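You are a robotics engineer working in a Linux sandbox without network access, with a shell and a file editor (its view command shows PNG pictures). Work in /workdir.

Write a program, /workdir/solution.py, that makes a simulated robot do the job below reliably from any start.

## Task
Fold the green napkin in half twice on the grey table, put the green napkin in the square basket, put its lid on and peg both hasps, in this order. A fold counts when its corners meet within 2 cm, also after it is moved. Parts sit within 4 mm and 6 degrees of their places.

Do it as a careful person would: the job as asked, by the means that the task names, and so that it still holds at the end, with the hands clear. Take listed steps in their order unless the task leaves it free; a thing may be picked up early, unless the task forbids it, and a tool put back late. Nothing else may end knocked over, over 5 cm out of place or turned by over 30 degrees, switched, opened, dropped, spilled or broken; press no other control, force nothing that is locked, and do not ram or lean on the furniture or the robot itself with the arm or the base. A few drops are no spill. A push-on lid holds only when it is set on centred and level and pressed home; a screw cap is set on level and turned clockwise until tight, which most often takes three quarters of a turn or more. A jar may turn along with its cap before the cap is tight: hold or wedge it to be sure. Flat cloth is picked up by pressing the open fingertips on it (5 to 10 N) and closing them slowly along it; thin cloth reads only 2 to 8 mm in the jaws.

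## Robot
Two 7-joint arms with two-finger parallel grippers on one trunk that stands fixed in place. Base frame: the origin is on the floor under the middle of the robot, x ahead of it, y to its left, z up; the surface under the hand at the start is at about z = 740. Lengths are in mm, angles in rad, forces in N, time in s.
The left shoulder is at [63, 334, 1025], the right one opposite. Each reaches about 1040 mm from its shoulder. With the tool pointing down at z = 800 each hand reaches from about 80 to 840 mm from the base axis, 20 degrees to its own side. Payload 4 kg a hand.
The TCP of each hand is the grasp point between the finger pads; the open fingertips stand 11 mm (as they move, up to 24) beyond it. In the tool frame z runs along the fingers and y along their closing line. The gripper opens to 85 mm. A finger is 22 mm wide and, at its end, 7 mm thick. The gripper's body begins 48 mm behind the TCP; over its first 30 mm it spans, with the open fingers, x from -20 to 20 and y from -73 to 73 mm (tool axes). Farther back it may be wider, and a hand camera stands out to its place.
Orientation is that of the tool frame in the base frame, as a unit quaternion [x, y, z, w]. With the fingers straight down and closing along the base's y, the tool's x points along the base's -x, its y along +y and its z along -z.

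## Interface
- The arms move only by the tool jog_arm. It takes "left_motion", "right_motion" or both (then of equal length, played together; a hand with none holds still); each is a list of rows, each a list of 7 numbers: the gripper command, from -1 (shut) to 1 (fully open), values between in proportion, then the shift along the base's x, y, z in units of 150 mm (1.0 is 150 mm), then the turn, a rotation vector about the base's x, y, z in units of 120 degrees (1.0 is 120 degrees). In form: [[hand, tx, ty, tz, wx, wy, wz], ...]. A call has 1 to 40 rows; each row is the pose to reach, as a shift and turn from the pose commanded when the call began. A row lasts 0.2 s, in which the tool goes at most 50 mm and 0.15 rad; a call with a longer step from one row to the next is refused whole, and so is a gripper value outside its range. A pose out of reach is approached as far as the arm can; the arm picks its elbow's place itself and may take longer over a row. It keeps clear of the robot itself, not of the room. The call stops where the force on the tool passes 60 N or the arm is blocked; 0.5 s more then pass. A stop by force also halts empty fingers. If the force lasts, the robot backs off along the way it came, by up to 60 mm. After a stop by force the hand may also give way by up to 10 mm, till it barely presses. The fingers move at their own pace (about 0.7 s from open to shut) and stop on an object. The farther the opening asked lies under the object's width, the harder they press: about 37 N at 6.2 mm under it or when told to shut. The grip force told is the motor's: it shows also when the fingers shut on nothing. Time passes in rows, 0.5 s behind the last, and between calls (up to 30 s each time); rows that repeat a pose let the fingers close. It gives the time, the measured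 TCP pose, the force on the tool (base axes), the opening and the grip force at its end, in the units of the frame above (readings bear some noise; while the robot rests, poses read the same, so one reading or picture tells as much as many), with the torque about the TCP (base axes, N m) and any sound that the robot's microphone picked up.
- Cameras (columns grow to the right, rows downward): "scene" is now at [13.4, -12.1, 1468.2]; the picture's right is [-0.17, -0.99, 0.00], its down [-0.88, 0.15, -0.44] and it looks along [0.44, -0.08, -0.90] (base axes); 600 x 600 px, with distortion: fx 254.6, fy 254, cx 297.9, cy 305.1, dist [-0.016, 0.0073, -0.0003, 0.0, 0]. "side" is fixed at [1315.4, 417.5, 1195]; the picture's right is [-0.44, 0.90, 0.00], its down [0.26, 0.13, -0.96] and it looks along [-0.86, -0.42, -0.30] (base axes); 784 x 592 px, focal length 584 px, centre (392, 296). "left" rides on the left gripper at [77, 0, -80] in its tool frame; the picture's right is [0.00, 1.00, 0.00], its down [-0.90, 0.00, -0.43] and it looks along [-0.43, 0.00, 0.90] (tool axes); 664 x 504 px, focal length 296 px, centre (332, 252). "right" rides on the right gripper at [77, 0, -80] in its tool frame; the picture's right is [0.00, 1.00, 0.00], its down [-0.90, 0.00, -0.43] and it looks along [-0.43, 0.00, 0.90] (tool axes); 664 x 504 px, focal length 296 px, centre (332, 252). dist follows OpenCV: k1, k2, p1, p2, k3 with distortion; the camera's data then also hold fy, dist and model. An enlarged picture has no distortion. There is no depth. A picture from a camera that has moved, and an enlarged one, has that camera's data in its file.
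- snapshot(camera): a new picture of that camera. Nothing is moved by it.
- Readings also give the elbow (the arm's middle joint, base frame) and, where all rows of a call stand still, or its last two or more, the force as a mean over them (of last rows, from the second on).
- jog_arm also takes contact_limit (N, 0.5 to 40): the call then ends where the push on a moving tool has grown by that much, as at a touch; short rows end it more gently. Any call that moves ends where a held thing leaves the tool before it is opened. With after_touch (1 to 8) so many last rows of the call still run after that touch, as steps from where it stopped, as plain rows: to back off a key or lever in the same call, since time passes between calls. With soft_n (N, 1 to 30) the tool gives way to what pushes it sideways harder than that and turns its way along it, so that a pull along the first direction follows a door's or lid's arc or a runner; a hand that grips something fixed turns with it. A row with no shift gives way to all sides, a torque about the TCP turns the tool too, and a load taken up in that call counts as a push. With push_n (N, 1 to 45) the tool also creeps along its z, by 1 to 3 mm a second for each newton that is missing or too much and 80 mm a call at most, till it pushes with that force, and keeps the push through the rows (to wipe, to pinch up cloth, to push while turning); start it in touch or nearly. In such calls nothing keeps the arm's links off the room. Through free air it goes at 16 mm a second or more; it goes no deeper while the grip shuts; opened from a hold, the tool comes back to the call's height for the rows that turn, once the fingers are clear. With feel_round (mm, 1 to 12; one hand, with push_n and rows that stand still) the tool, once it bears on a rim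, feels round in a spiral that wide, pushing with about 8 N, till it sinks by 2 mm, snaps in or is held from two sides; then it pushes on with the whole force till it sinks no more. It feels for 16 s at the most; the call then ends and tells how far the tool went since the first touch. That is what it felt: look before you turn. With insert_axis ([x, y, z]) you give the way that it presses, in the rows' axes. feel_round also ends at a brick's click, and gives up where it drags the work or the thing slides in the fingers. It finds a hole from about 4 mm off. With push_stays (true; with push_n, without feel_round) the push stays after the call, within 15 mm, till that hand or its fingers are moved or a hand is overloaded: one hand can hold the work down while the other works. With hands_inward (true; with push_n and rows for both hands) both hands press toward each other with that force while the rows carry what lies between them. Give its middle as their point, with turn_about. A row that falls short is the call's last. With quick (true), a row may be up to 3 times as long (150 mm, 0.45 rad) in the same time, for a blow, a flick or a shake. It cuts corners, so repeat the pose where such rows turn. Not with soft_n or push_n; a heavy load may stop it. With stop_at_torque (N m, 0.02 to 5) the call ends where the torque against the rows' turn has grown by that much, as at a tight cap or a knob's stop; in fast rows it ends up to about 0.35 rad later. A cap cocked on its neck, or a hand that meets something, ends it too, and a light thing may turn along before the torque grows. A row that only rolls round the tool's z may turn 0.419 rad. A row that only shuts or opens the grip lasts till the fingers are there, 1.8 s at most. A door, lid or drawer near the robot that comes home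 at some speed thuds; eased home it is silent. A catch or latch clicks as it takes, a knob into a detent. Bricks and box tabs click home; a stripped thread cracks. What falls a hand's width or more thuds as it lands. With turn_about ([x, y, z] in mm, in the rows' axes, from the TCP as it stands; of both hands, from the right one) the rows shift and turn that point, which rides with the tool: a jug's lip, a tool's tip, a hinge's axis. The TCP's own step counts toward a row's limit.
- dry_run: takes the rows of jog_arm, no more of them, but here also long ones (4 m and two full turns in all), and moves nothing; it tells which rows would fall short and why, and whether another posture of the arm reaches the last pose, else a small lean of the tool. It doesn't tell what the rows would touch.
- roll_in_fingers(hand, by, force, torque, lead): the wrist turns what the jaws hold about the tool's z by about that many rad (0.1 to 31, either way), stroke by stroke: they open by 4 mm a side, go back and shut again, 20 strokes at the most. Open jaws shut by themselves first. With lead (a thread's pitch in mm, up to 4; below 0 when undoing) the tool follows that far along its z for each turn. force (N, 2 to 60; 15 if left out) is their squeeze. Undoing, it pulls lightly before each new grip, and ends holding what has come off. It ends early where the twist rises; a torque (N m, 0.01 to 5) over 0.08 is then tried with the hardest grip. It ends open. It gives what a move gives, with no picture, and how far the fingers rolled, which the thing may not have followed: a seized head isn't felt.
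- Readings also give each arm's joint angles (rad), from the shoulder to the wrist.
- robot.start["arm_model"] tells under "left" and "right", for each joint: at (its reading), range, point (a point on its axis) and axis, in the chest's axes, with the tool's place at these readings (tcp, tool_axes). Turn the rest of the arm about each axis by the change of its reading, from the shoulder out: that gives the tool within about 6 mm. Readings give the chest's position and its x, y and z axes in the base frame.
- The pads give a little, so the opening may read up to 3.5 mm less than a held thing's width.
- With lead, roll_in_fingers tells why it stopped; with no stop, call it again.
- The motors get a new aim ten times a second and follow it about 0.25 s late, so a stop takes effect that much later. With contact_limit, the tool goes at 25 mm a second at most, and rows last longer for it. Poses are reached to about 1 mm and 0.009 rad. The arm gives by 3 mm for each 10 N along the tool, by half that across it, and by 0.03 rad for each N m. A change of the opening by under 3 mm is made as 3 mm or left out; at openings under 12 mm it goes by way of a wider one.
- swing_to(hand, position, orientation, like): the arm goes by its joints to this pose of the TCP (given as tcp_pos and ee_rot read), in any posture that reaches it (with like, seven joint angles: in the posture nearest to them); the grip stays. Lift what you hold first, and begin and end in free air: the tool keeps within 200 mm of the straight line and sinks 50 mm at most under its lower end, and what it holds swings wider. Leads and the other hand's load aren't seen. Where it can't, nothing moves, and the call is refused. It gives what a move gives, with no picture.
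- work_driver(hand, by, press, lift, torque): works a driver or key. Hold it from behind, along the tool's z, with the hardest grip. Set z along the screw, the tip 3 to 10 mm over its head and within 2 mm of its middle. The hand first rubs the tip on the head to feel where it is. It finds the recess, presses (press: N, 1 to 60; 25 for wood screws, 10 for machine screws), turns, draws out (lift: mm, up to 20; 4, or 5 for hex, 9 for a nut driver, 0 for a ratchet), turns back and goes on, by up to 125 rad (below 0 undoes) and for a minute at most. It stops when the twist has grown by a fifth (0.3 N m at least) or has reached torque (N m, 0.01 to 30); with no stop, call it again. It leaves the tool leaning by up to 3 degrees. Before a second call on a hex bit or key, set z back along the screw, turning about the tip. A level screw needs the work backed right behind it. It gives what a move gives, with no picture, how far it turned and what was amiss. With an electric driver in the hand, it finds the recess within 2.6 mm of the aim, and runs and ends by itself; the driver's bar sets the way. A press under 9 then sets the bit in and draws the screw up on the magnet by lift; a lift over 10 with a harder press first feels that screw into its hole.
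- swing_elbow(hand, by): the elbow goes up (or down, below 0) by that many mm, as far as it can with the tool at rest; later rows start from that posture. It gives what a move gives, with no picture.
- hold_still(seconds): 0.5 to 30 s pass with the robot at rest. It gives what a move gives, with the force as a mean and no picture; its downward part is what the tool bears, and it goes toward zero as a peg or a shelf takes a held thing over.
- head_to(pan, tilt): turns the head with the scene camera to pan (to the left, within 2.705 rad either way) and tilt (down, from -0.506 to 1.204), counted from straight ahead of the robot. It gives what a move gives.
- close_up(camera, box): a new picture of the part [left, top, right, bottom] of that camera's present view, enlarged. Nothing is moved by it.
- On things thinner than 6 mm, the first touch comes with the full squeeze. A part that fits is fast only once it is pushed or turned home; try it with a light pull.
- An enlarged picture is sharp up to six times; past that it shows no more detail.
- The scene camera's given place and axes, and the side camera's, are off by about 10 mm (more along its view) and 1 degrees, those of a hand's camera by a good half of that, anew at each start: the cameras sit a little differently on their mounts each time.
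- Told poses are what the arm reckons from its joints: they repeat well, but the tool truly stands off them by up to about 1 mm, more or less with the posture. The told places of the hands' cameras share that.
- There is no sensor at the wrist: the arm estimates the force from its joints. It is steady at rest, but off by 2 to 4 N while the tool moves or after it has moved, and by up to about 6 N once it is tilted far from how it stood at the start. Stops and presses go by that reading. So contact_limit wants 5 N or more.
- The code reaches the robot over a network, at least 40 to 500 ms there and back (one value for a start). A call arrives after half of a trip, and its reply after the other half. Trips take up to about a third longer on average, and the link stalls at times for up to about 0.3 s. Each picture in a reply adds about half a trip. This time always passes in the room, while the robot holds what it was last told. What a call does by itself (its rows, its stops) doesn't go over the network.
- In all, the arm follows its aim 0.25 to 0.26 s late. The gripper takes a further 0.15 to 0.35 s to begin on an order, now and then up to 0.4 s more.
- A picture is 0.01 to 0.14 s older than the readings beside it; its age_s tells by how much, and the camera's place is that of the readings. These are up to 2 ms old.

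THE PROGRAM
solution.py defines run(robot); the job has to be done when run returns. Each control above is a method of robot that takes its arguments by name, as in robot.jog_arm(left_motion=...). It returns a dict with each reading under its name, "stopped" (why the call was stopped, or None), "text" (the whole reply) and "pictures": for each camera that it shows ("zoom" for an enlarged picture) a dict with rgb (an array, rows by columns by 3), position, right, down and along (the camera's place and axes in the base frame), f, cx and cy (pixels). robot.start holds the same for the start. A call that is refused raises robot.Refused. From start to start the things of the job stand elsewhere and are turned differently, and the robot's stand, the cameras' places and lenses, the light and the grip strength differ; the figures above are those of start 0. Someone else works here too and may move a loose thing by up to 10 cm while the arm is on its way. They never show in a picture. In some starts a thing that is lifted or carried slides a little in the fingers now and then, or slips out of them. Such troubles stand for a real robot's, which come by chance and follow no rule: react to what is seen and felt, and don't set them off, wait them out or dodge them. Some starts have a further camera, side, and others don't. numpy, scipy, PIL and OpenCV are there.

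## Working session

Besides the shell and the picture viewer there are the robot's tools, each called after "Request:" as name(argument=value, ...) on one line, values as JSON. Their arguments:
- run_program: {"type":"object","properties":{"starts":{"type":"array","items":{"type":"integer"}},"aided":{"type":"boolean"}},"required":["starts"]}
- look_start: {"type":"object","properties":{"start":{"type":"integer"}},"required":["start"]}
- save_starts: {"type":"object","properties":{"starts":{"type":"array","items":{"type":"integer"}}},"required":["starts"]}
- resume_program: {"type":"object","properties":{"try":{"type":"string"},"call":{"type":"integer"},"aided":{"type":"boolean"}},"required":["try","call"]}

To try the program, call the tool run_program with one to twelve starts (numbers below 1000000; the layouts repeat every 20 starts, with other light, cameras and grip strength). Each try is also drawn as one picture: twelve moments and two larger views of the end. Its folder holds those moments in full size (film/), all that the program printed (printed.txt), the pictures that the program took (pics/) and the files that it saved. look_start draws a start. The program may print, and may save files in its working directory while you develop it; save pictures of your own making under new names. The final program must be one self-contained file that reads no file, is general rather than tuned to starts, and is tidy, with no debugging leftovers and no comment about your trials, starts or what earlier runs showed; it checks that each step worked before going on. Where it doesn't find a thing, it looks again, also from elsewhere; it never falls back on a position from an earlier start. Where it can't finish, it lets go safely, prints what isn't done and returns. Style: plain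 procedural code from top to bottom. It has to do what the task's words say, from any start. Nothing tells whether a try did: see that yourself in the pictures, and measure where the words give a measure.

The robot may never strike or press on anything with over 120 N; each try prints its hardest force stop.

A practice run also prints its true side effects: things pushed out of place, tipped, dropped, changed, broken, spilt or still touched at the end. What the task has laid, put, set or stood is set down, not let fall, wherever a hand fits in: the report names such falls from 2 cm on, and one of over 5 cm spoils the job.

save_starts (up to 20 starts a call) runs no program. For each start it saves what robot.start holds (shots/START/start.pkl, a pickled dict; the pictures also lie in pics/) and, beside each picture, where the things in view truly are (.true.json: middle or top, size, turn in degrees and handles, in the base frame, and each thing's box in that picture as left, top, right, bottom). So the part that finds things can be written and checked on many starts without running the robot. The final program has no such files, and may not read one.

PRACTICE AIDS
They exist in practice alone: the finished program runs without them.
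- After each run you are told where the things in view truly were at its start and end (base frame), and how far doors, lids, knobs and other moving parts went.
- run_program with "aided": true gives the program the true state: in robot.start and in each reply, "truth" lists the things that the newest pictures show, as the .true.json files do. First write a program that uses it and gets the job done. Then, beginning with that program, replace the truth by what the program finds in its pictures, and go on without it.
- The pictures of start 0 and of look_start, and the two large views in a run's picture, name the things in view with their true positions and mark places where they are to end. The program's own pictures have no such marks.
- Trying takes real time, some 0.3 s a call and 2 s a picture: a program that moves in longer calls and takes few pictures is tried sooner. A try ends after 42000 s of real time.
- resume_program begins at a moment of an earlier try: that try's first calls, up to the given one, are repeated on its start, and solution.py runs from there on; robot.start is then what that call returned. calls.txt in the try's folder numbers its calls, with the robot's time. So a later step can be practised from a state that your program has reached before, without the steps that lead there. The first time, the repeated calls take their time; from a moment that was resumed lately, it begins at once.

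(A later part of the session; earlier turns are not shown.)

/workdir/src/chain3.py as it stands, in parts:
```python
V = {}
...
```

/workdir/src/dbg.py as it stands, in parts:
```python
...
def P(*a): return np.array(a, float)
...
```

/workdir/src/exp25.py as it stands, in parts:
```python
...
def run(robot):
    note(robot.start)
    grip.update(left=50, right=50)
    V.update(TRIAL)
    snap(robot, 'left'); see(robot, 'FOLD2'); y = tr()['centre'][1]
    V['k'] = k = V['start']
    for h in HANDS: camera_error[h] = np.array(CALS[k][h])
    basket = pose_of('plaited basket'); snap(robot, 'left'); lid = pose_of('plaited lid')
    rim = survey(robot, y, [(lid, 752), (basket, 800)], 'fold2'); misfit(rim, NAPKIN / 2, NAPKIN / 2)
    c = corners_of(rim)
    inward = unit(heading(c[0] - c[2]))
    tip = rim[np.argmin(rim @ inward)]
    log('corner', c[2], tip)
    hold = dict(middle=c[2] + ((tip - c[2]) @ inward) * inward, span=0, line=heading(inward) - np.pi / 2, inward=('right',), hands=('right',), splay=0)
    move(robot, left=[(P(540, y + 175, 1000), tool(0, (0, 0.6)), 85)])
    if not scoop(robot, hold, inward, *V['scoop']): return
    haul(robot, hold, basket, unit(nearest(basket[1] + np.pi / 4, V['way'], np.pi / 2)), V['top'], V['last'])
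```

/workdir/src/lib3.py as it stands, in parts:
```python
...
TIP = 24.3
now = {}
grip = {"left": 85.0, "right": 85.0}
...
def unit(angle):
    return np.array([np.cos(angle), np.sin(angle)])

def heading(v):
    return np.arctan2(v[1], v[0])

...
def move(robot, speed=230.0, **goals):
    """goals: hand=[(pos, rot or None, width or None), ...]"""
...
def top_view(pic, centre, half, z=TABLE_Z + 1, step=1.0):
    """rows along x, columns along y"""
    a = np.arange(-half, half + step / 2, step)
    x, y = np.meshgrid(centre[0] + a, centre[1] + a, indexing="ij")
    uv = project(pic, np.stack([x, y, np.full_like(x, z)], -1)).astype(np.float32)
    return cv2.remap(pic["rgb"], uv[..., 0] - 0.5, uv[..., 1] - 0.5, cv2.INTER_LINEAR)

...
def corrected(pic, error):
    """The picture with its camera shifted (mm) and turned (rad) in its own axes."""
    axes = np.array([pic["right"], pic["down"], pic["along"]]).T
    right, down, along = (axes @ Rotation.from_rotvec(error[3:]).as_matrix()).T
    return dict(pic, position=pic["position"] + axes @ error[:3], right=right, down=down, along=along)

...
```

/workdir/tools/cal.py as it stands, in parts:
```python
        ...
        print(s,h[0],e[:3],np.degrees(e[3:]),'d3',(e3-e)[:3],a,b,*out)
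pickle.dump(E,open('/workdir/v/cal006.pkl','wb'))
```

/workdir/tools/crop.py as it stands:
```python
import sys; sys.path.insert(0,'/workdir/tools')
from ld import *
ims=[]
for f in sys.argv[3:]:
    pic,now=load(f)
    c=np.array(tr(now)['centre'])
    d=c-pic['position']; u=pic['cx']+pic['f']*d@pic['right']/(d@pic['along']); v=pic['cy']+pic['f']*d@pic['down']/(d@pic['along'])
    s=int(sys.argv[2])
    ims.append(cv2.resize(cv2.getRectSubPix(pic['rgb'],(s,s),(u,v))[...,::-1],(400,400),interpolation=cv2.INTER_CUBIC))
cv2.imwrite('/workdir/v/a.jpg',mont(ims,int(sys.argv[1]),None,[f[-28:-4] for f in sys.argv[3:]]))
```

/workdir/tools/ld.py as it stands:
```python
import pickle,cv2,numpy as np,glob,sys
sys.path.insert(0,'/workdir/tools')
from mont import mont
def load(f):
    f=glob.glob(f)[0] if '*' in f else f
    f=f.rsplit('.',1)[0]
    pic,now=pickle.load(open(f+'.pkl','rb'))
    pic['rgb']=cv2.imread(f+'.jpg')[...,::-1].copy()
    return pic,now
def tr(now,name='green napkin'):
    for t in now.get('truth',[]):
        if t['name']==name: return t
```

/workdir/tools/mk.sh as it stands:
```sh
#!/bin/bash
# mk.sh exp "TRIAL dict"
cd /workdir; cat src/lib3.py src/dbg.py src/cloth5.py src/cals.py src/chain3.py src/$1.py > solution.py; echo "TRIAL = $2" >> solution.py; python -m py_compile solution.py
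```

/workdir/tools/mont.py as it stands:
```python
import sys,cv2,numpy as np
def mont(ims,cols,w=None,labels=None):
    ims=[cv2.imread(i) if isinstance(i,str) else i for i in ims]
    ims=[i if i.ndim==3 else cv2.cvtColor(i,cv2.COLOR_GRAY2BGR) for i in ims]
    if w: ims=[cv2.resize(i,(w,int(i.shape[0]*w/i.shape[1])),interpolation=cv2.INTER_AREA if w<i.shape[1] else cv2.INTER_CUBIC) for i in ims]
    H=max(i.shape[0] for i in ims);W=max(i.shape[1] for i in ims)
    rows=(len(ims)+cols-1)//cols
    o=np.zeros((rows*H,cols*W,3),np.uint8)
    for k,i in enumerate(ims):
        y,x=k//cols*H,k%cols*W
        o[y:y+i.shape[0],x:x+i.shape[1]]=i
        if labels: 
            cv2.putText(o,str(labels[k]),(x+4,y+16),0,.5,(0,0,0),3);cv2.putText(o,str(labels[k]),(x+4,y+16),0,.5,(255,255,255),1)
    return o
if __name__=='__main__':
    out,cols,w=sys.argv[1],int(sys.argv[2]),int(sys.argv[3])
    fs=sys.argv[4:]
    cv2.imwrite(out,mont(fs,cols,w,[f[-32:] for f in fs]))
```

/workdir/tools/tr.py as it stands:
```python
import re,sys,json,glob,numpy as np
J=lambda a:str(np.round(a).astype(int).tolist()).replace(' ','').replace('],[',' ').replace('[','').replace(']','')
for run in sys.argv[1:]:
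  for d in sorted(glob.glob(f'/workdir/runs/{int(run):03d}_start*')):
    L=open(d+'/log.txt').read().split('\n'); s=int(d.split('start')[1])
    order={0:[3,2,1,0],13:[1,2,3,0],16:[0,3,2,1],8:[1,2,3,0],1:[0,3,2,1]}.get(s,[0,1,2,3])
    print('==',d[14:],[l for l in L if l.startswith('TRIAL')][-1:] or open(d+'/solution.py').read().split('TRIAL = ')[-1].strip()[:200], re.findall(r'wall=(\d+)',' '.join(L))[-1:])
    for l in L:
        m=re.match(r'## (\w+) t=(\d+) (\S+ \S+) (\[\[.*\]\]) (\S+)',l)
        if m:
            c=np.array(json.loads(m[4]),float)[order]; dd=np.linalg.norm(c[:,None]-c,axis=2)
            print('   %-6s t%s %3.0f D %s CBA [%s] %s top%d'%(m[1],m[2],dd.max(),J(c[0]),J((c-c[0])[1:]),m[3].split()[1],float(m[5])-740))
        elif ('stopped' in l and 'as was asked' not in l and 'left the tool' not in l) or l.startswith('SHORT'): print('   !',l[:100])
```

View /workdir/v/a.jpg

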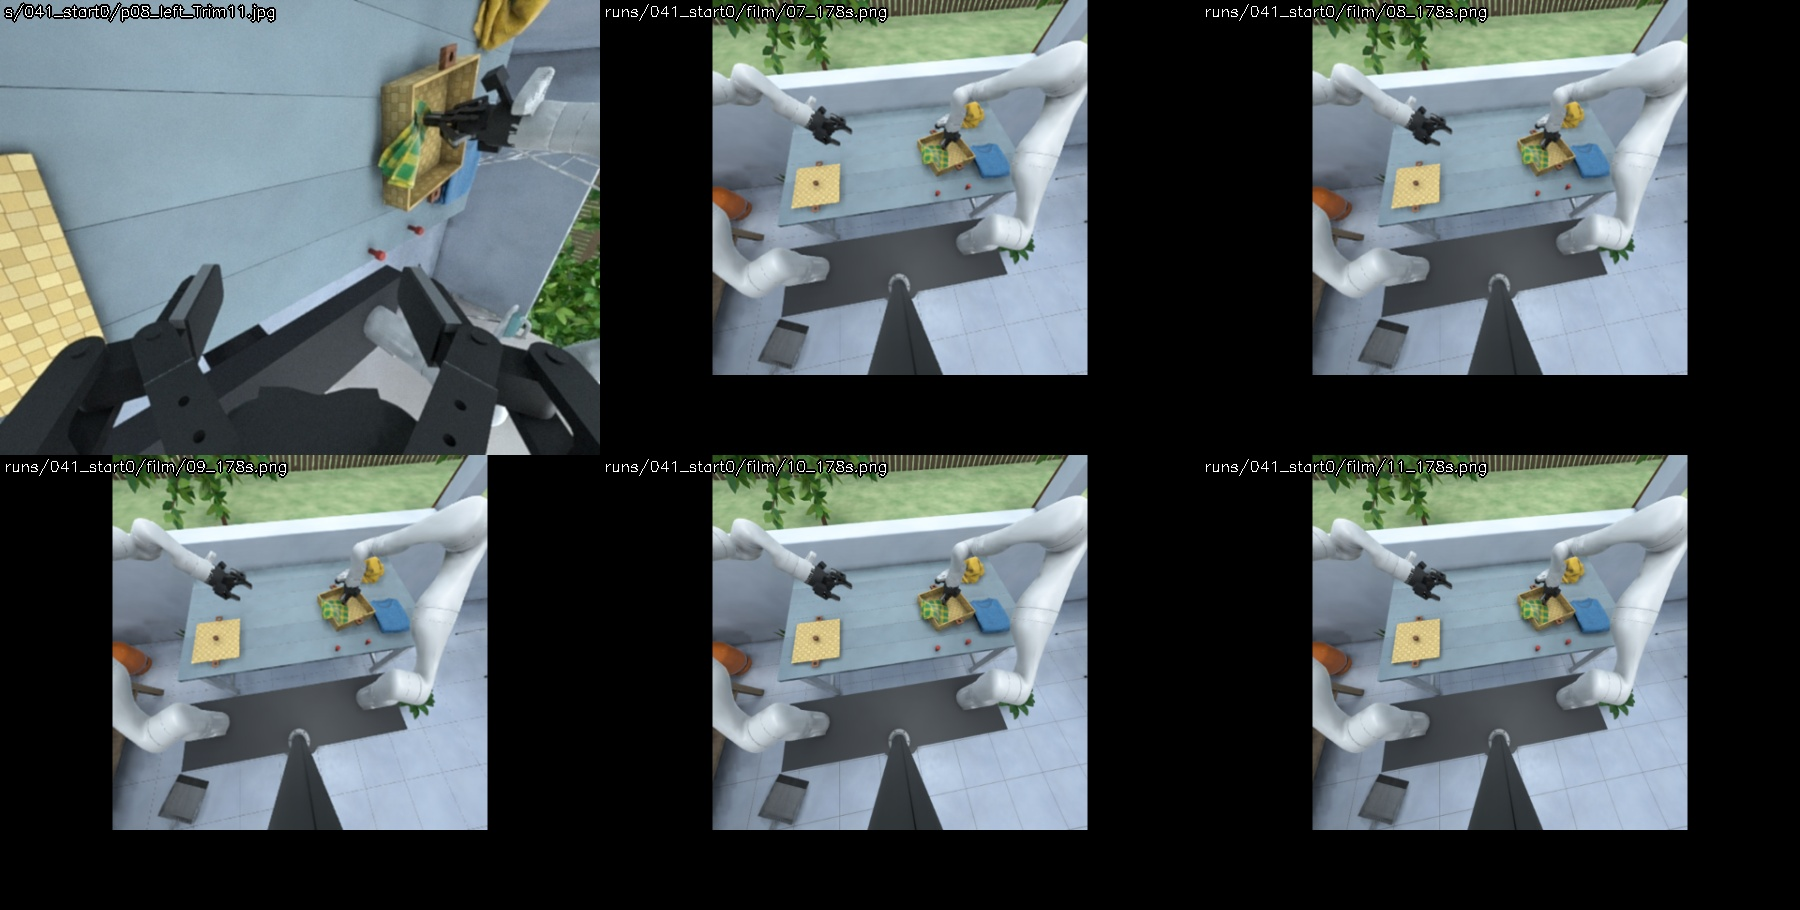

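```bash
cd /workdir; python - <<'E'
s=open('src/exp25.py').read()
a=s.index("    inward = unit(heading(c[0] - c[2]))"); b=s.index("    move(robot, left=[(P(540")
s=s[:a]+"""    inward = unit(heading(c[3] - c[2]) - np.pi / 2)
    hold = dict(middle=c[2] + V['share'] * (c[3] - c[2]), span=0, line=heading(inward) - np.pi / 2, inward=('right',), hands=('right',), splay=0)
"""+s[b:]
open('src/exp26.py','w').write(s)
E
bash tools/mk.sh exp26 "dict(start=0, share=0.5, scoop=(35,0,0), top=0, way=0, last=0, stops=[5,7,9,11], path=((-20,420,762),(-25,360,762),(-15,300,762),(-5,240,765),(0,190,795),(0,140,818),(0,85,820),(0,30,812),(0,-20,790),(0,-65,753)))"
```

```text
(no output)
```

Request:
resume_program(try="033_start0", call=80, aided=true)

```text
start 0: the program ran to its end; ended at 183 s after 20 calls; force stops 0; side effects: picnic napkin is still touched; picture: runs/042_start0/film.png
truly, at the start (base frame, mm): green napkin middle [549.0, -29.0, 759.0], its own corners [[519.0, -17.0, 741.0], [460.0, -105.0, 741.0], [591.0, -159.0, 741.0], [664.0, 84.0, 741.0]], 33% lying open; grey table top [635.0, -140.0, 740.0], turned -90.0 degrees; square basket top [550.0, -334.0, 745.0], turned -77.0 degrees; plaited basket middle [550.0, -334.0, 770.0], turned -77.0 degrees; plaited lid middle [472.0, 316.0, 759.0], turned -21.0 degrees; basket peg middle [317.0, -258.0, 760.0], turned -106.0 degrees; basket peg middle [328.0, -425.0, 760.0], turned -88.0 degrees; folded blue t-shirt middle [481.0, -605.0, 771.0], turned -89.0 degrees; folded blue t-shirt middle [480.0, -613.0, 750.0], turned -91.0 degrees
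truly, at the end (base frame, mm): green napkin middle [555.0, -329.0, 750.0], its own corners [[456.0, -271.0, 750.0], [455.0, -274.0, 746.0], [471.0, -240.0, 754.0], [482.0, -234.0, 755.0]], 26% lying open; grey table top [635.0, -140.0, 740.0], turned -90.0 degrees; square basket top [550.0, -334.0, 745.0], turned -77.0 degrees; plaited basket middle [550.0, -334.0, 770.0], turned -77.0 degrees; plaited lid middle [472.0, 355.0, 759.0], turned -91.0 degrees; basket peg middle [317.0, -258.0, 760.0], turned -106.0 degrees; basket peg middle [328.0, -425.0, 760.0], turned -88.0 degrees; folded blue t-shirt middle [481.0, -605.0, 771.0], turned -89.0 degrees; folded blue t-shirt middle [480.0, -613.0, 750.0], turned -91.0 degrees; small yellow t-shirt middle [843.0, -631.0, 772.0], its own corners (two of the hem, then the upper outer ends) [[764.0, -636.0, 741.0], [836.0, -627.0, 741.0], [892.0, -729.0, 741.0], [788.0, -554.0, 741.0]], the middle of its top edge [927.0, -653.0, 745.0], 20% lying open
```

```bash
cd /workdir; python tools/tr.py 42; python tools/crop.py 4 220 runs/042_start0/*left_T*.jpg
```

```text
== 042_start0 dict(start=0, share=0.5, scoop=(35,0,0), top=0, way=0, last=0, stops=[5,7,9,11], path=((-20,420,762),(-25,360,762),(-15,300,762),(-5,240,765),(0,190,795),(0,140,818),(0,85,820),(0,30,812),(0,-20,790), ['99']
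   FOLD2  t159  13 D 627,202,742 CBA [1,2,1 -9,9,1 2,2,4] 49.9/0 top20
   Tdown  t166  13 D 627,202,742 CBA [1,2,1 -8,9,1 2,2,4] 46.7/0 top20
   Tshut  t170  13 D 624,203,741 CBA [1,1,1 -8,9,1 2,2,4] 2.3/17 top44
   ! SHORT left [6.04 0.01] [550. 146. 980.] [-0.492, 0.691, -0.759, 1.539, -0.286, 0.997, 0.033]
   ! SHORT right [7.57 0.01] [ 491. -101.  789.] [0.248, 0.785, -0.368, 1.695, 0.394, 0.733, -0.944]
   Trim5  t176  14 D 438,52,742 CBA [-1,2,1 -11,-8,0 -1,-4,4] 2.3/17 top55
   Trim7  t178  16 D 437,-91,742 CBA [-2,2,1 -8,-13,0 -3,-6,4] 2.3/16 top115
   Trim9  t181  45 D 462,-178,741 CBA [-7,-5,0 -24,-32,21 -23,-27,22] 2.3/17 top110
   Trim11 t183  49 D 482,-234,755 CBA [-11,-6,-1 -27,-40,-9 -26,-37,-5] 2.3/16 top49
```

View /workdir/v/a.jpg

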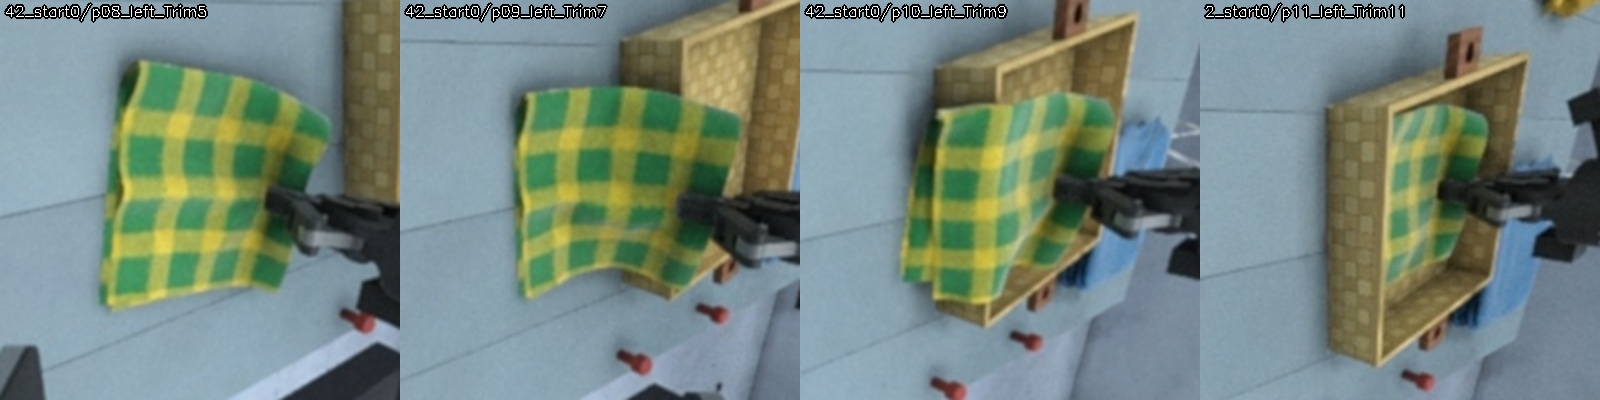

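```bash
cd /workdir; bash tools/mk.sh exp25 "dict(start=0, scoop=(45,0,0), top=0, way=0, last=0, speed=150, stops=[7,12], path=((-15,345,765),(20,320,765),(45,280,765),(45,235,775),(42,180,812),(40,130,820),(36,80,820),(28,30,812),(5,-15,798),(-30,-45,775),(-62,-62,753)))"
```

```text
(no output)
```

Request:
resume_program(try="033_start0", call=80, aided=true)

```text
start 0: the program ran to its end; ended at 181 s after 16 calls; force stops 0; side effects: picnic napkin is still touched; picture: runs/043_start0/film.png
truly, at the start (base frame, mm): green napkin middle [549.0, -29.0, 759.0], its own corners [[519.0, -17.0, 741.0], [460.0, -105.0, 741.0], [591.0, -159.0, 741.0], [664.0, 84.0, 741.0]], 33% lying open; grey table top [635.0, -140.0, 740.0], turned -90.0 degrees; square basket top [550.0, -334.0, 745.0], turned -77.0 degrees; plaited basket middle [550.0, -334.0, 770.0], turned -77.0 degrees; plaited lid middle [472.0, 316.0, 759.0], turned -21.0 degrees; basket peg middle [317.0, -258.0, 760.0], turned -106.0 degrees; basket peg middle [328.0, -425.0, 760.0], turned -88.0 degrees; folded blue t-shirt middle [481.0, -605.0, 771.0], turned -89.0 degrees; folded blue t-shirt middle [480.0, -613.0, 750.0], turned -91.0 degrees
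truly, at the end (base frame, mm): green napkin middle [540.0, -327.0, 748.0], its own corners [[577.0, -223.0, 752.0], [570.0, -214.0, 747.0], [588.0, -217.0, 749.0], [594.0, -217.0, 750.0]], 25% lying open; grey table top [635.0, -140.0, 740.0], turned -90.0 degrees; square basket top [550.0, -334.0, 745.0], turned -77.0 degrees; plaited basket middle [550.0, -334.0, 770.0], turned -77.0 degrees; plaited lid middle [472.0, 355.0, 759.0], turned -91.0 degrees; basket peg middle [317.0, -258.0, 760.0], turned -106.0 degrees; basket peg middle [328.0, -425.0, 760.0], turned -88.0 degrees; folded blue t-shirt middle [481.0, -605.0, 771.0], turned -89.0 degrees; folded blue t-shirt middle [480.0, -613.0, 750.0], turned -91.0 degrees; small yellow t-shirt middle [843.0, -631.0, 772.0], its own corners (two of the hem, then the upper outer ends) [[764.0, -636.0, 741.0], [836.0, -627.0, 741.0], [892.0, -729.0, 741.0], [788.0, -554.0, 741.0]], the middle of its top edge [927.0, -653.0, 745.0], 20% lying open
```

```bash
cd /workdir; python tools/tr.py 43; python tools/crop.py 4 220 runs/043_start0/*left_T*.jpg
```

```text
== 043_start0 dict(start=0, scoop=(45,0,0), top=0, way=0, last=0, speed=150, stops=[7,12], path=((-15,345,765),(20,320,765),(45,280,765),(45,235,775),(42,180,812),(40,130,820),(36,80,820),(28,30,812),(5,-15,798),(- ['106']
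   FOLD2  t159  13 D 627,202,742 CBA [1,2,1 -9,9,1 2,2,4] 49.9/0 top20
   Tdown  t166  13 D 626,202,742 CBA [2,1,1 -8,9,1 3,2,4] 57.3/0 top19
   Tshut  t172  12 D 624,201,742 CBA [2,2,2 -8,9,1 0,2,4] 2.8/37 top28
   ! SHORT right [6.73 0.01] [ 560. -198.  844.] [0.009, 0.754, -0.424, 1.538, 0.368, 0.932, -0.407]
   Trim7  t178  13 D 549,-31,742 CBA [-1,2,1 -13,0,1 -2,1,4] 2.8/36 top92
   Trim12 t181  24 D 594,-217,750 CBA [-6,0,-1 -24,2,-2 -17,-6,2] 2.8/36 top32
```

View /workdir/v/a.jpg

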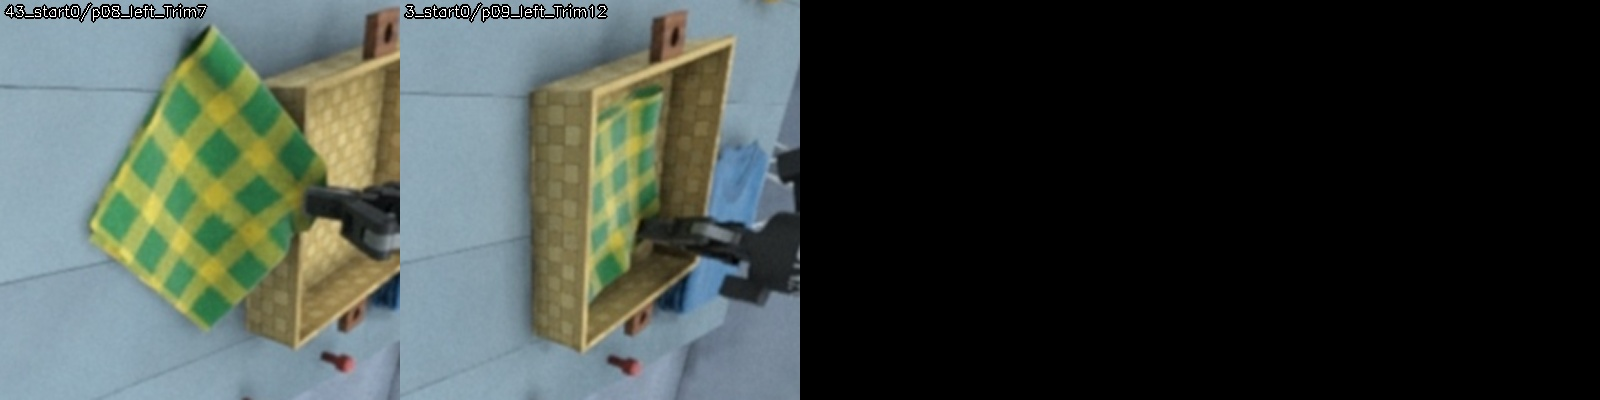

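```bash
cd /workdir; for d in runs/006_start*; do echo "== ${d:9} $(head -1 $d/log.txt | cut -c1-40)"; grep -E "^(peg gripped|peg touch|peg felt|lid touch|lid felt|knob|stopped)" $d/log.txt | grep -v "as was asked" | sed -E 's/ t=[0-9.]+ wall=[0-9]+//; s/ q3.*//; s/\[[0-9.-]+, [0-9.-]+, ([0-9.]+)\]/z\1/; s/ F\[[^]]*\]//; s/ g[0-9]+//' | tr '\n' ';' | sed 's/peg //g; s/ r / /g; s/ l / /g'; echo; done; python - <<'E'
import glob,pickle,numpy as np,re
for d in sorted(glob.glob('/workdir/runs/0[0-3]*_start*')):
    last={}
    for f in sorted(glob.glob(d+'/p*.pkl'),key=lambda f:int(re.search(r'/p(\d+)_',f)[1])):
        try: now=pickle.load(open(f,'rb'))[1]
        except Exception: continue
        for t in now.get('truth',[]):
            if t['name']=='plaited basket' or (t['name']=='plaited lid' and '006' not in d and 0):
                c=np.array(t['centre'][:2])
                if t['name'] in last and np.linalg.norm(c-last[t['name']])>25: print(d[14:],f.split('/')[-1],t['name'],c-last[t['name']],round(now['t']))
                last[t['name']]=c
E
```

```text
== start0 layout 0 0 0.0
knob z781.4 w25.5;knob z780.5 w26.0;lid touch z832.6 w26.0;lid felt z829.0 w25.5;gripped z786.1 w22.3;touch e=0.0 tip z 782.8 z828.9 w22.3;felt tip z 782.9 z829.0 w22.3;gripped z786.3 w22.8;touch e=1.2 tip z 804.8 z851.1 w22.8;felt tip z 803.2 z849.5 w22.8;
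== start11 layout 11 1.5 0.017453292519943295
knob z780.7 w25.6;knob z781.0 w26.0;lid touch z832.8 w26.0;lid felt z829.0 w25.6;gripped z785.8 w22.8;touch e=1.2 tip z 803.7 z849.5 w22.8;stopped stopped in row 3 (right hand): it sank and bears again, or is held from two sides; the commanded pose is now t;felt tip z 784.7 z830.5 w22.8;gripped z786.0 w22.8;touch e=2.4 tip z 802.5 z848.5 w22.8;stopped stopped in row 3 (right hand): it sank and bears again, or is held from two sides; the commanded pose is now t;felt tip z 784.5 z830.5 w22.8;
== start12 layout 12 3 0.017453292519943295
knob z780.9 w25.2;knob z782.0 w25.9;lid touch z837.0 w25.9;stopped stopped in row 3 (right hand): it sank and bears again, or is held from two sides; the commanded pose is now t;lid felt z831.2 w25.5;gripped z786.2 w22.9;touch e=2.4 tip z 804.8 z851.0 w22.9;stopped stopped in row 3 (right hand): it sank and bears again, or is held from two sides; the commanded pose is now t;felt tip z 797.9 z844.1 w22.9;gripped z786.0 w22.9;touch e=3.5 tip z 796.5 z842.5 w22.9;felt tip z 782.8 z828.8 w22.9;
== start14 layout 14 4.5 0.017453292519943295
knob z781.6 w25.2;knob z780.6 w26.0;lid touch z840.3 w26.0;stopped stopped in row 3 (right hand): it sank and bears again, or is held from two sides; the commanded pose is now t;lid felt z832.0 w26.0;gripped z785.8 w22.8;touch e=3.5 tip z 804.6 z850.4 w22.8;stopped stopped in row 3 (right hand): it sank and bears again, or is held from two sides; the commanded pose is now t;felt tip z 797.3 z843.1 w22.4;gripped z786.2 w22.8;touch e=0.0 tip z 782.8 z829.0 w22.8;felt tip z 782.7 z828.9 w22.8;
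== start15 layout 15 0 0.03490658503988659
knob z781.0 w25.5;knob z781.0 w26.1;lid touch z836.8 w26.1;lid felt z829.0 w25.5;gripped z785.3 w22.8;touch e=0.0 tip z 805.0 z850.3 w22.8;stopped stopped in row 3 (right hand): it sank and bears again, or is held from two sides; the commanded pose is now t;felt tip z 799.0 z844.3 w22.8;gripped z785.7 w22.5;touch e=1.2 tip z 803.7 z849.4 w22.5;felt tip z 784.4 z830.1 w22.5;
== start16 layout 16 1.5 0.03490658503988659
knob z781.1 w25.5;knob z780.8 w26.0;lid touch z838.6 w25.5;stopped stopped in row 3 (right hand): it sank and bears again, or is held from two sides; the commanded pose is now t;lid felt z833.5 w25.5;gripped z785.9 w22.9;touch e=1.2 tip z 809.2 z855.1 w22.9;felt tip z 806.1 z852.0 w22.4;gripped z785.5 w22.9;touch e=2.4 tip z 812.9 z858.4 w22.9;stopped stopped in row 3 (right hand): it sank and bears again, or is held from two sides; the commanded pose is now t;felt tip z 804.4 z849.9 w22.9;
== start17 layout 17 3 0.03490658503988659
knob z780.1 w25.5;knob z782.3 w25.5;lid touch z834.5 w25.8;lid felt z828.8 w25.5;gripped z785.0 w22.8;touch e=2.4 tip z 786.0 z831.0 w22.8;felt tip z 785.3 z830.3 w22.8;gripped z783.9 w0.0;touch e=3.5 tip z 787.2 z831.1 w0.0;felt tip z 786.9 z830.8 w0.0;
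== start19 layout 19 4.5 0.03490658503988659
knob z781.3 w25.6;knob z780.5 w26.0;lid touch z840.4 w26.0;stopped stopped in row 3 (right hand): it sank and bears again, or is held from two sides; the commanded pose is now t;lid felt z833.1 w25.6;gripped z786.4 w22.4;touch e=3.5 tip z 798.6 z845.0 w22.4;stopped stopped in row 3 (right hand): it sank and bears again, or is held from two sides; the commanded pose is now t;felt tip z 783.9 z830.3 w22.8;gripped z787.1 w22.4;touch e=0.0 tip z 802.2 z849.3 w22.4;stopped stopped in row 3 (right hand): it sank and bears again, or is held from two sides; the commanded pose is now t;felt tip z 781.9 z829.0 w22.4;
== start2 layout 2 1.5 0.0
knob z781.5 w25.6;knob z781.6 w26.0;lid touch z833.5 w26.0;lid felt z829.1 w25.6;gripped z785.5 w22.4;touch e=1.2 tip z 805.1 z850.6 w22.4;stopped stopped in row 3 (right hand): it sank and bears again, or is held from two sides; the commanded pose is now t;felt tip z 798.5 z844.0 w22.4;gripped z785.8 w22.8;touch e=2.4 tip z 799.0 z844.8 w22.8;stopped stopped in row 3 (right hand): it sank and bears again, or is held from two sides; the commanded pose is now t;felt tip z 783.1 z828.9 w22.8;
== start4 layout 4 3 0.0
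knob z781.4 w25.2;knob z780.0 w25.9;lid touch z838.8 w25.9;lid felt z828.8 w25.6;gripped z786.3 w22.9;touch e=2.4 tip z 803.5 z849.8 w22.9;felt tip z 782.6 z828.9 w22.9;gripped z786.1 w22.9;touch e=3.5 tip z 804.7 z850.8 w22.9;stopped stopped in row 3 (right hand): it sank and bears again, or is held from two sides; the commanded pose is now t;felt tip z 797.5 z843.6 w22.9;
== start5 layout 5 4.5 0.0
knob z780.9 w25.5;knob z781.5 w26.1;lid touch z837.7 w26.1;lid felt z829.2 w25.5;gripped z785.7 w22.9;touch e=3.5 tip z 806.1 z851.8 w22.3;stopped stopped in row 3 (right hand): it sank and bears again, or is held from two sides; the commanded pose is now t;felt tip z 789.9 z835.6 w22.3;gripped z786.2 w22.9;touch e=0.0 tip z 804.6 z850.8 w22.9;stopped stopped in row 3 (right hand): it sank and bears again, or is held from two sides; the commanded pose is now t;felt tip z 783.3 z829.5 w22.3;
== start7 layout 7 0 0.017453292519943295
knob z780.9 w25.6;knob z781.6 w25.9;lid touch z837.7 w25.9;lid felt z830.1 w25.6;gripped z786.0 w22.9;touch e=0.0 tip z 804.6 z850.6 w22.9;stopped stopped in row 3 (right hand): it sank and bears again, or is held from two sides; the commanded pose is now t;felt tip z 797.9 z843.9 w22.9;gripped z785.3 w22.9;touch e=1.2 tip z 805.2 z850.5 w22.9;stopped stopped in row 3 (right hand): it sank and bears again, or is held from two sides; the commanded pose is now t;felt tip z 799.1 z844.4 w22.9;
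004_start3 p15_side_laid.pkl plaited basket [-58.  -6.] 89
004_start4 p02_left_pinched.pkl plaited basket [-43. -13.] 34
004_start6 p04_side_up.pkl plaited basket [-118.   89.] 31
004_start6 p06_side_laid.pkl plaited basket [347.   2.] 37
005_start15 p03_left_pinched.pkl plaited basket [-35.   2.] 40
005_start6 p06_left_pinched.pkl plaited basket [-30.  93.] 47
005_start6 p08_left_top.pkl plaited basket [  16. -135.] 53
029_start0 p11_right_1shut.pkl plaited basket [-65. -17.] 106
```

```bash
cd /workdir; python tools/mont.py v/a.jpg 4 480 runs/006_start0/p{04,05,07,13,16,17,21,23,24,25,26,31}*.jpg; grep -h -A1 "peg felt" runs/006_start{0,2,4}/log.txt | grep -v "^peg\|--" | cut -c1-330 | head -4
```

```text
t: 109.7
t: 139.3
t: 92.2
t: 116.2
```

View /workdir/v/a.jpg

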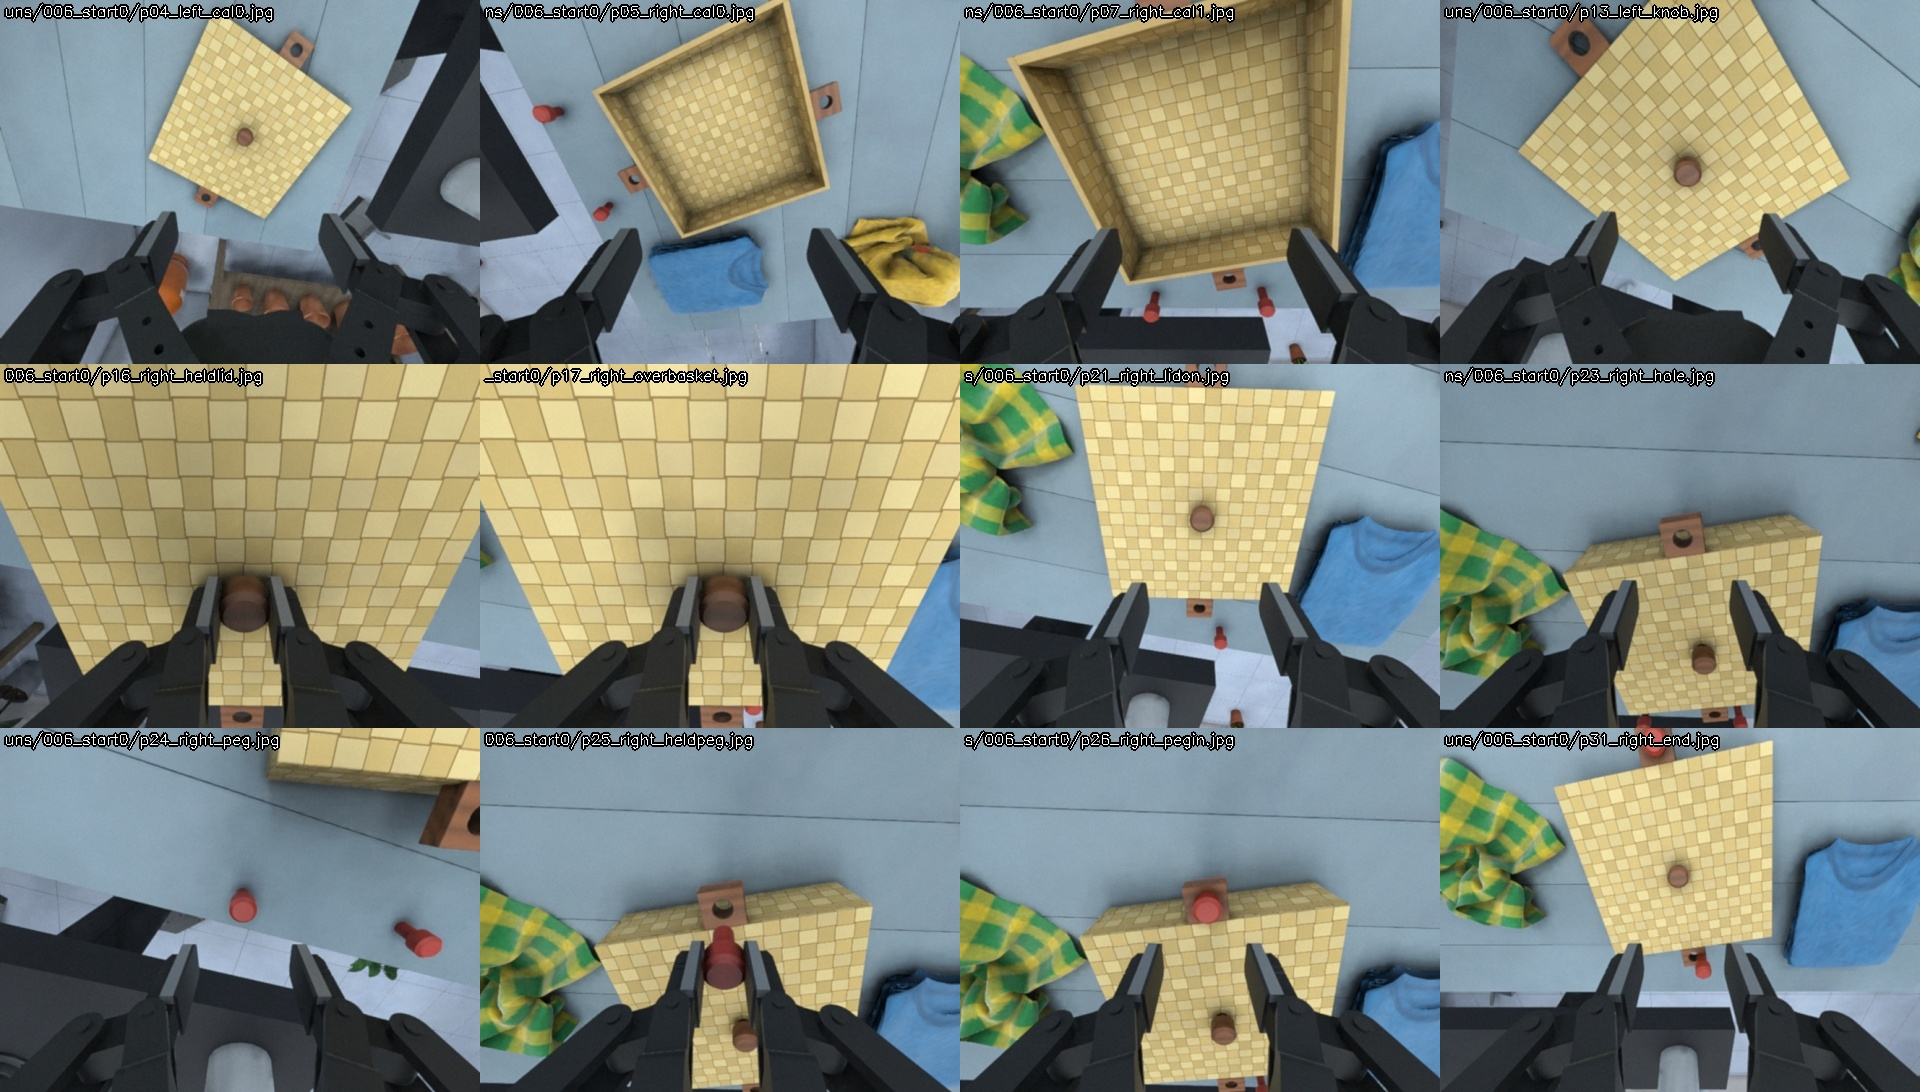

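```bash
cd /workdir; cat > tools/l6.py <<'E'
import sys; sys.path.insert(0,'/workdir/tools')
from ld import *
import pickle
exec(open('/workdir/src/lib3.py').read().replace('now = {}',''))
CAL=pickle.load(open('/workdir/v/cal006.pkl','rb'))
S=[0,2,4,5,7,11,12,14,15,16,17,19]
def get(s,pat,n=0):
    f=sorted(glob.glob(f'/workdir/runs/006_start{s}/p*{pat}.jpg'))[n]
    pic,now=load(f); h='left' if '_left_' in f else 'right'
    return corrected(pic,CAL[s,h]),now
E
python - <<'E'
exec(open('/workdir/tools/l6.py').read())
ims=[]
for s in S:
    o=[]
    for pat,n in(('touch',0),('lidon',0),('pegin',0),('pegin',1)):
        pic,now=get(s,pat,n); L=tr(now,'plaited lid'); B=tr(now,'plaited basket')
        if L and B: o.append('%s %.0f t%.0f'%((np.array(L['centre'])-B['centre']).round(1).tolist(),(L['yaw']-B['yaw']+90)%180-90,L['tilt']))
    print(s,' | '.join(o))
    pic,now=get(s,'hole',0); L=tr(now,'plaited lid'); h=np.array(L['centre'][:2])+135*unit(np.radians(L['yaw']+90))*np.array([[1],[-1]])
    h=h[np.argmin(np.linalg.norm(h-now['right_tcp_pos'][:2],axis=1))]
    ims.append(top_view(pic,h,30,804,0.2)[...,::-1])
print(L,B)
cv2.imwrite('/workdir/v/a.jpg',mont(ims,6,None,S))
E
```

```text
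0 [0.0, 1.0, 41.0] -1 t0 | [0.0, 1.0, 41.0] 0 t0 | [-1.0, 1.0, 41.0] 0 t0 | [-1.0, 2.0, 41.0] 0 t0
2 [2.0, 2.0, 41.0] 0 t0 | [-3.0, -1.0, 41.0] 0 t0 | [-3.0, 0.0, 41.0] 0 t0 | [0.0, 1.0, 41.0] 0 t0
4 [-3.0, 3.0, 49.0] -1 t2 | [-3.0, 1.0, 41.0] 0 t0 | [-2.0, 0.0, 41.0] 0 t0 | [-1.0, 1.0, 41.0] -1 t0
5 [-3.0, -1.0, 45.0] -1 t2 | [2.0, 2.0, 41.0] 0 t0 | [2.0, 1.0, 41.0] 0 t0 | [2.0, 0.0, 41.0] 0 t0
7 [1.0, 0.0, 45.0] 1 t2 | [2.0, 2.0, 41.0] 1 t0 | [2.0, 2.0, 41.0] 0 t0 | [1.0, 1.0, 41.0] 0 t0
11 [0.0, -1.0, 41.0] 0 t0 | [-1.0, 2.0, 41.0] 0 t0 | [0.0, 2.0, 41.0] 0 t0 | [0.0, 2.0, 41.0] 0 t0
12 [4.0, 1.0, 45.0] 0 t2 | [-1.0, 3.0, 41.0] 0 t0 | [-1.0, 3.0, 41.0] 0 t0 | [0.0, 1.0, 41.0] 0 t0
14 [2.0, 5.0, 49.0] 0 t0 | [0.0, 1.0, 41.0] 1 t0 | [0.0, 3.0, 41.0] 0 t0 | [1.0, 1.0, 41.0] -1 t0
15 [0.0, -1.0, 45.0] 1 t2 | [-3.0, 0.0, 41.0] 0 t0 | [-2.0, 0.0, 41.0] 1 t0 | [-2.0, 0.0, 41.0] 0 t0
16 [0.0, 0.0, 49.0] 3 t0 | [1.0, -6.0, 45.0] 0 t2 | [-3.0, -1.0, 49.0] -1 t3 | [0.0, 0.0, 41.0] -1 t0
17 [1.0, -2.0, 46.0] 1 t2 | [0.0, 0.0, 41.0] 0 t0 | [0.0, 0.0, 41.0] 0 t0 | [0.0, 3.0, 41.0] 0 t0
19 [4.0, -1.0, 49.0] 2 t0 | [-1.0, -8.0, 45.0] 2 t2 | [1.0, 2.0, 41.0] 0 t0 | [-1.0, 0.0, 41.0] 1 t0
{'name': 'plaited lid', 'centre': [561.0, -453.0, 815.0], 'size': [236.0, 304.0, 38.0], 'yaw': -96.0, 'tilt': 2, 'foot_top_z': [792.0, 839.0]} {'name': 'plaited basket', 'centre': [560.0, -443.0, 770.0], 'size': [236.0, 304.0, 60.0], 'yaw': -98.0, 'tilt': 0, 'foot_top_z': [740.0, 800.0]}
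```

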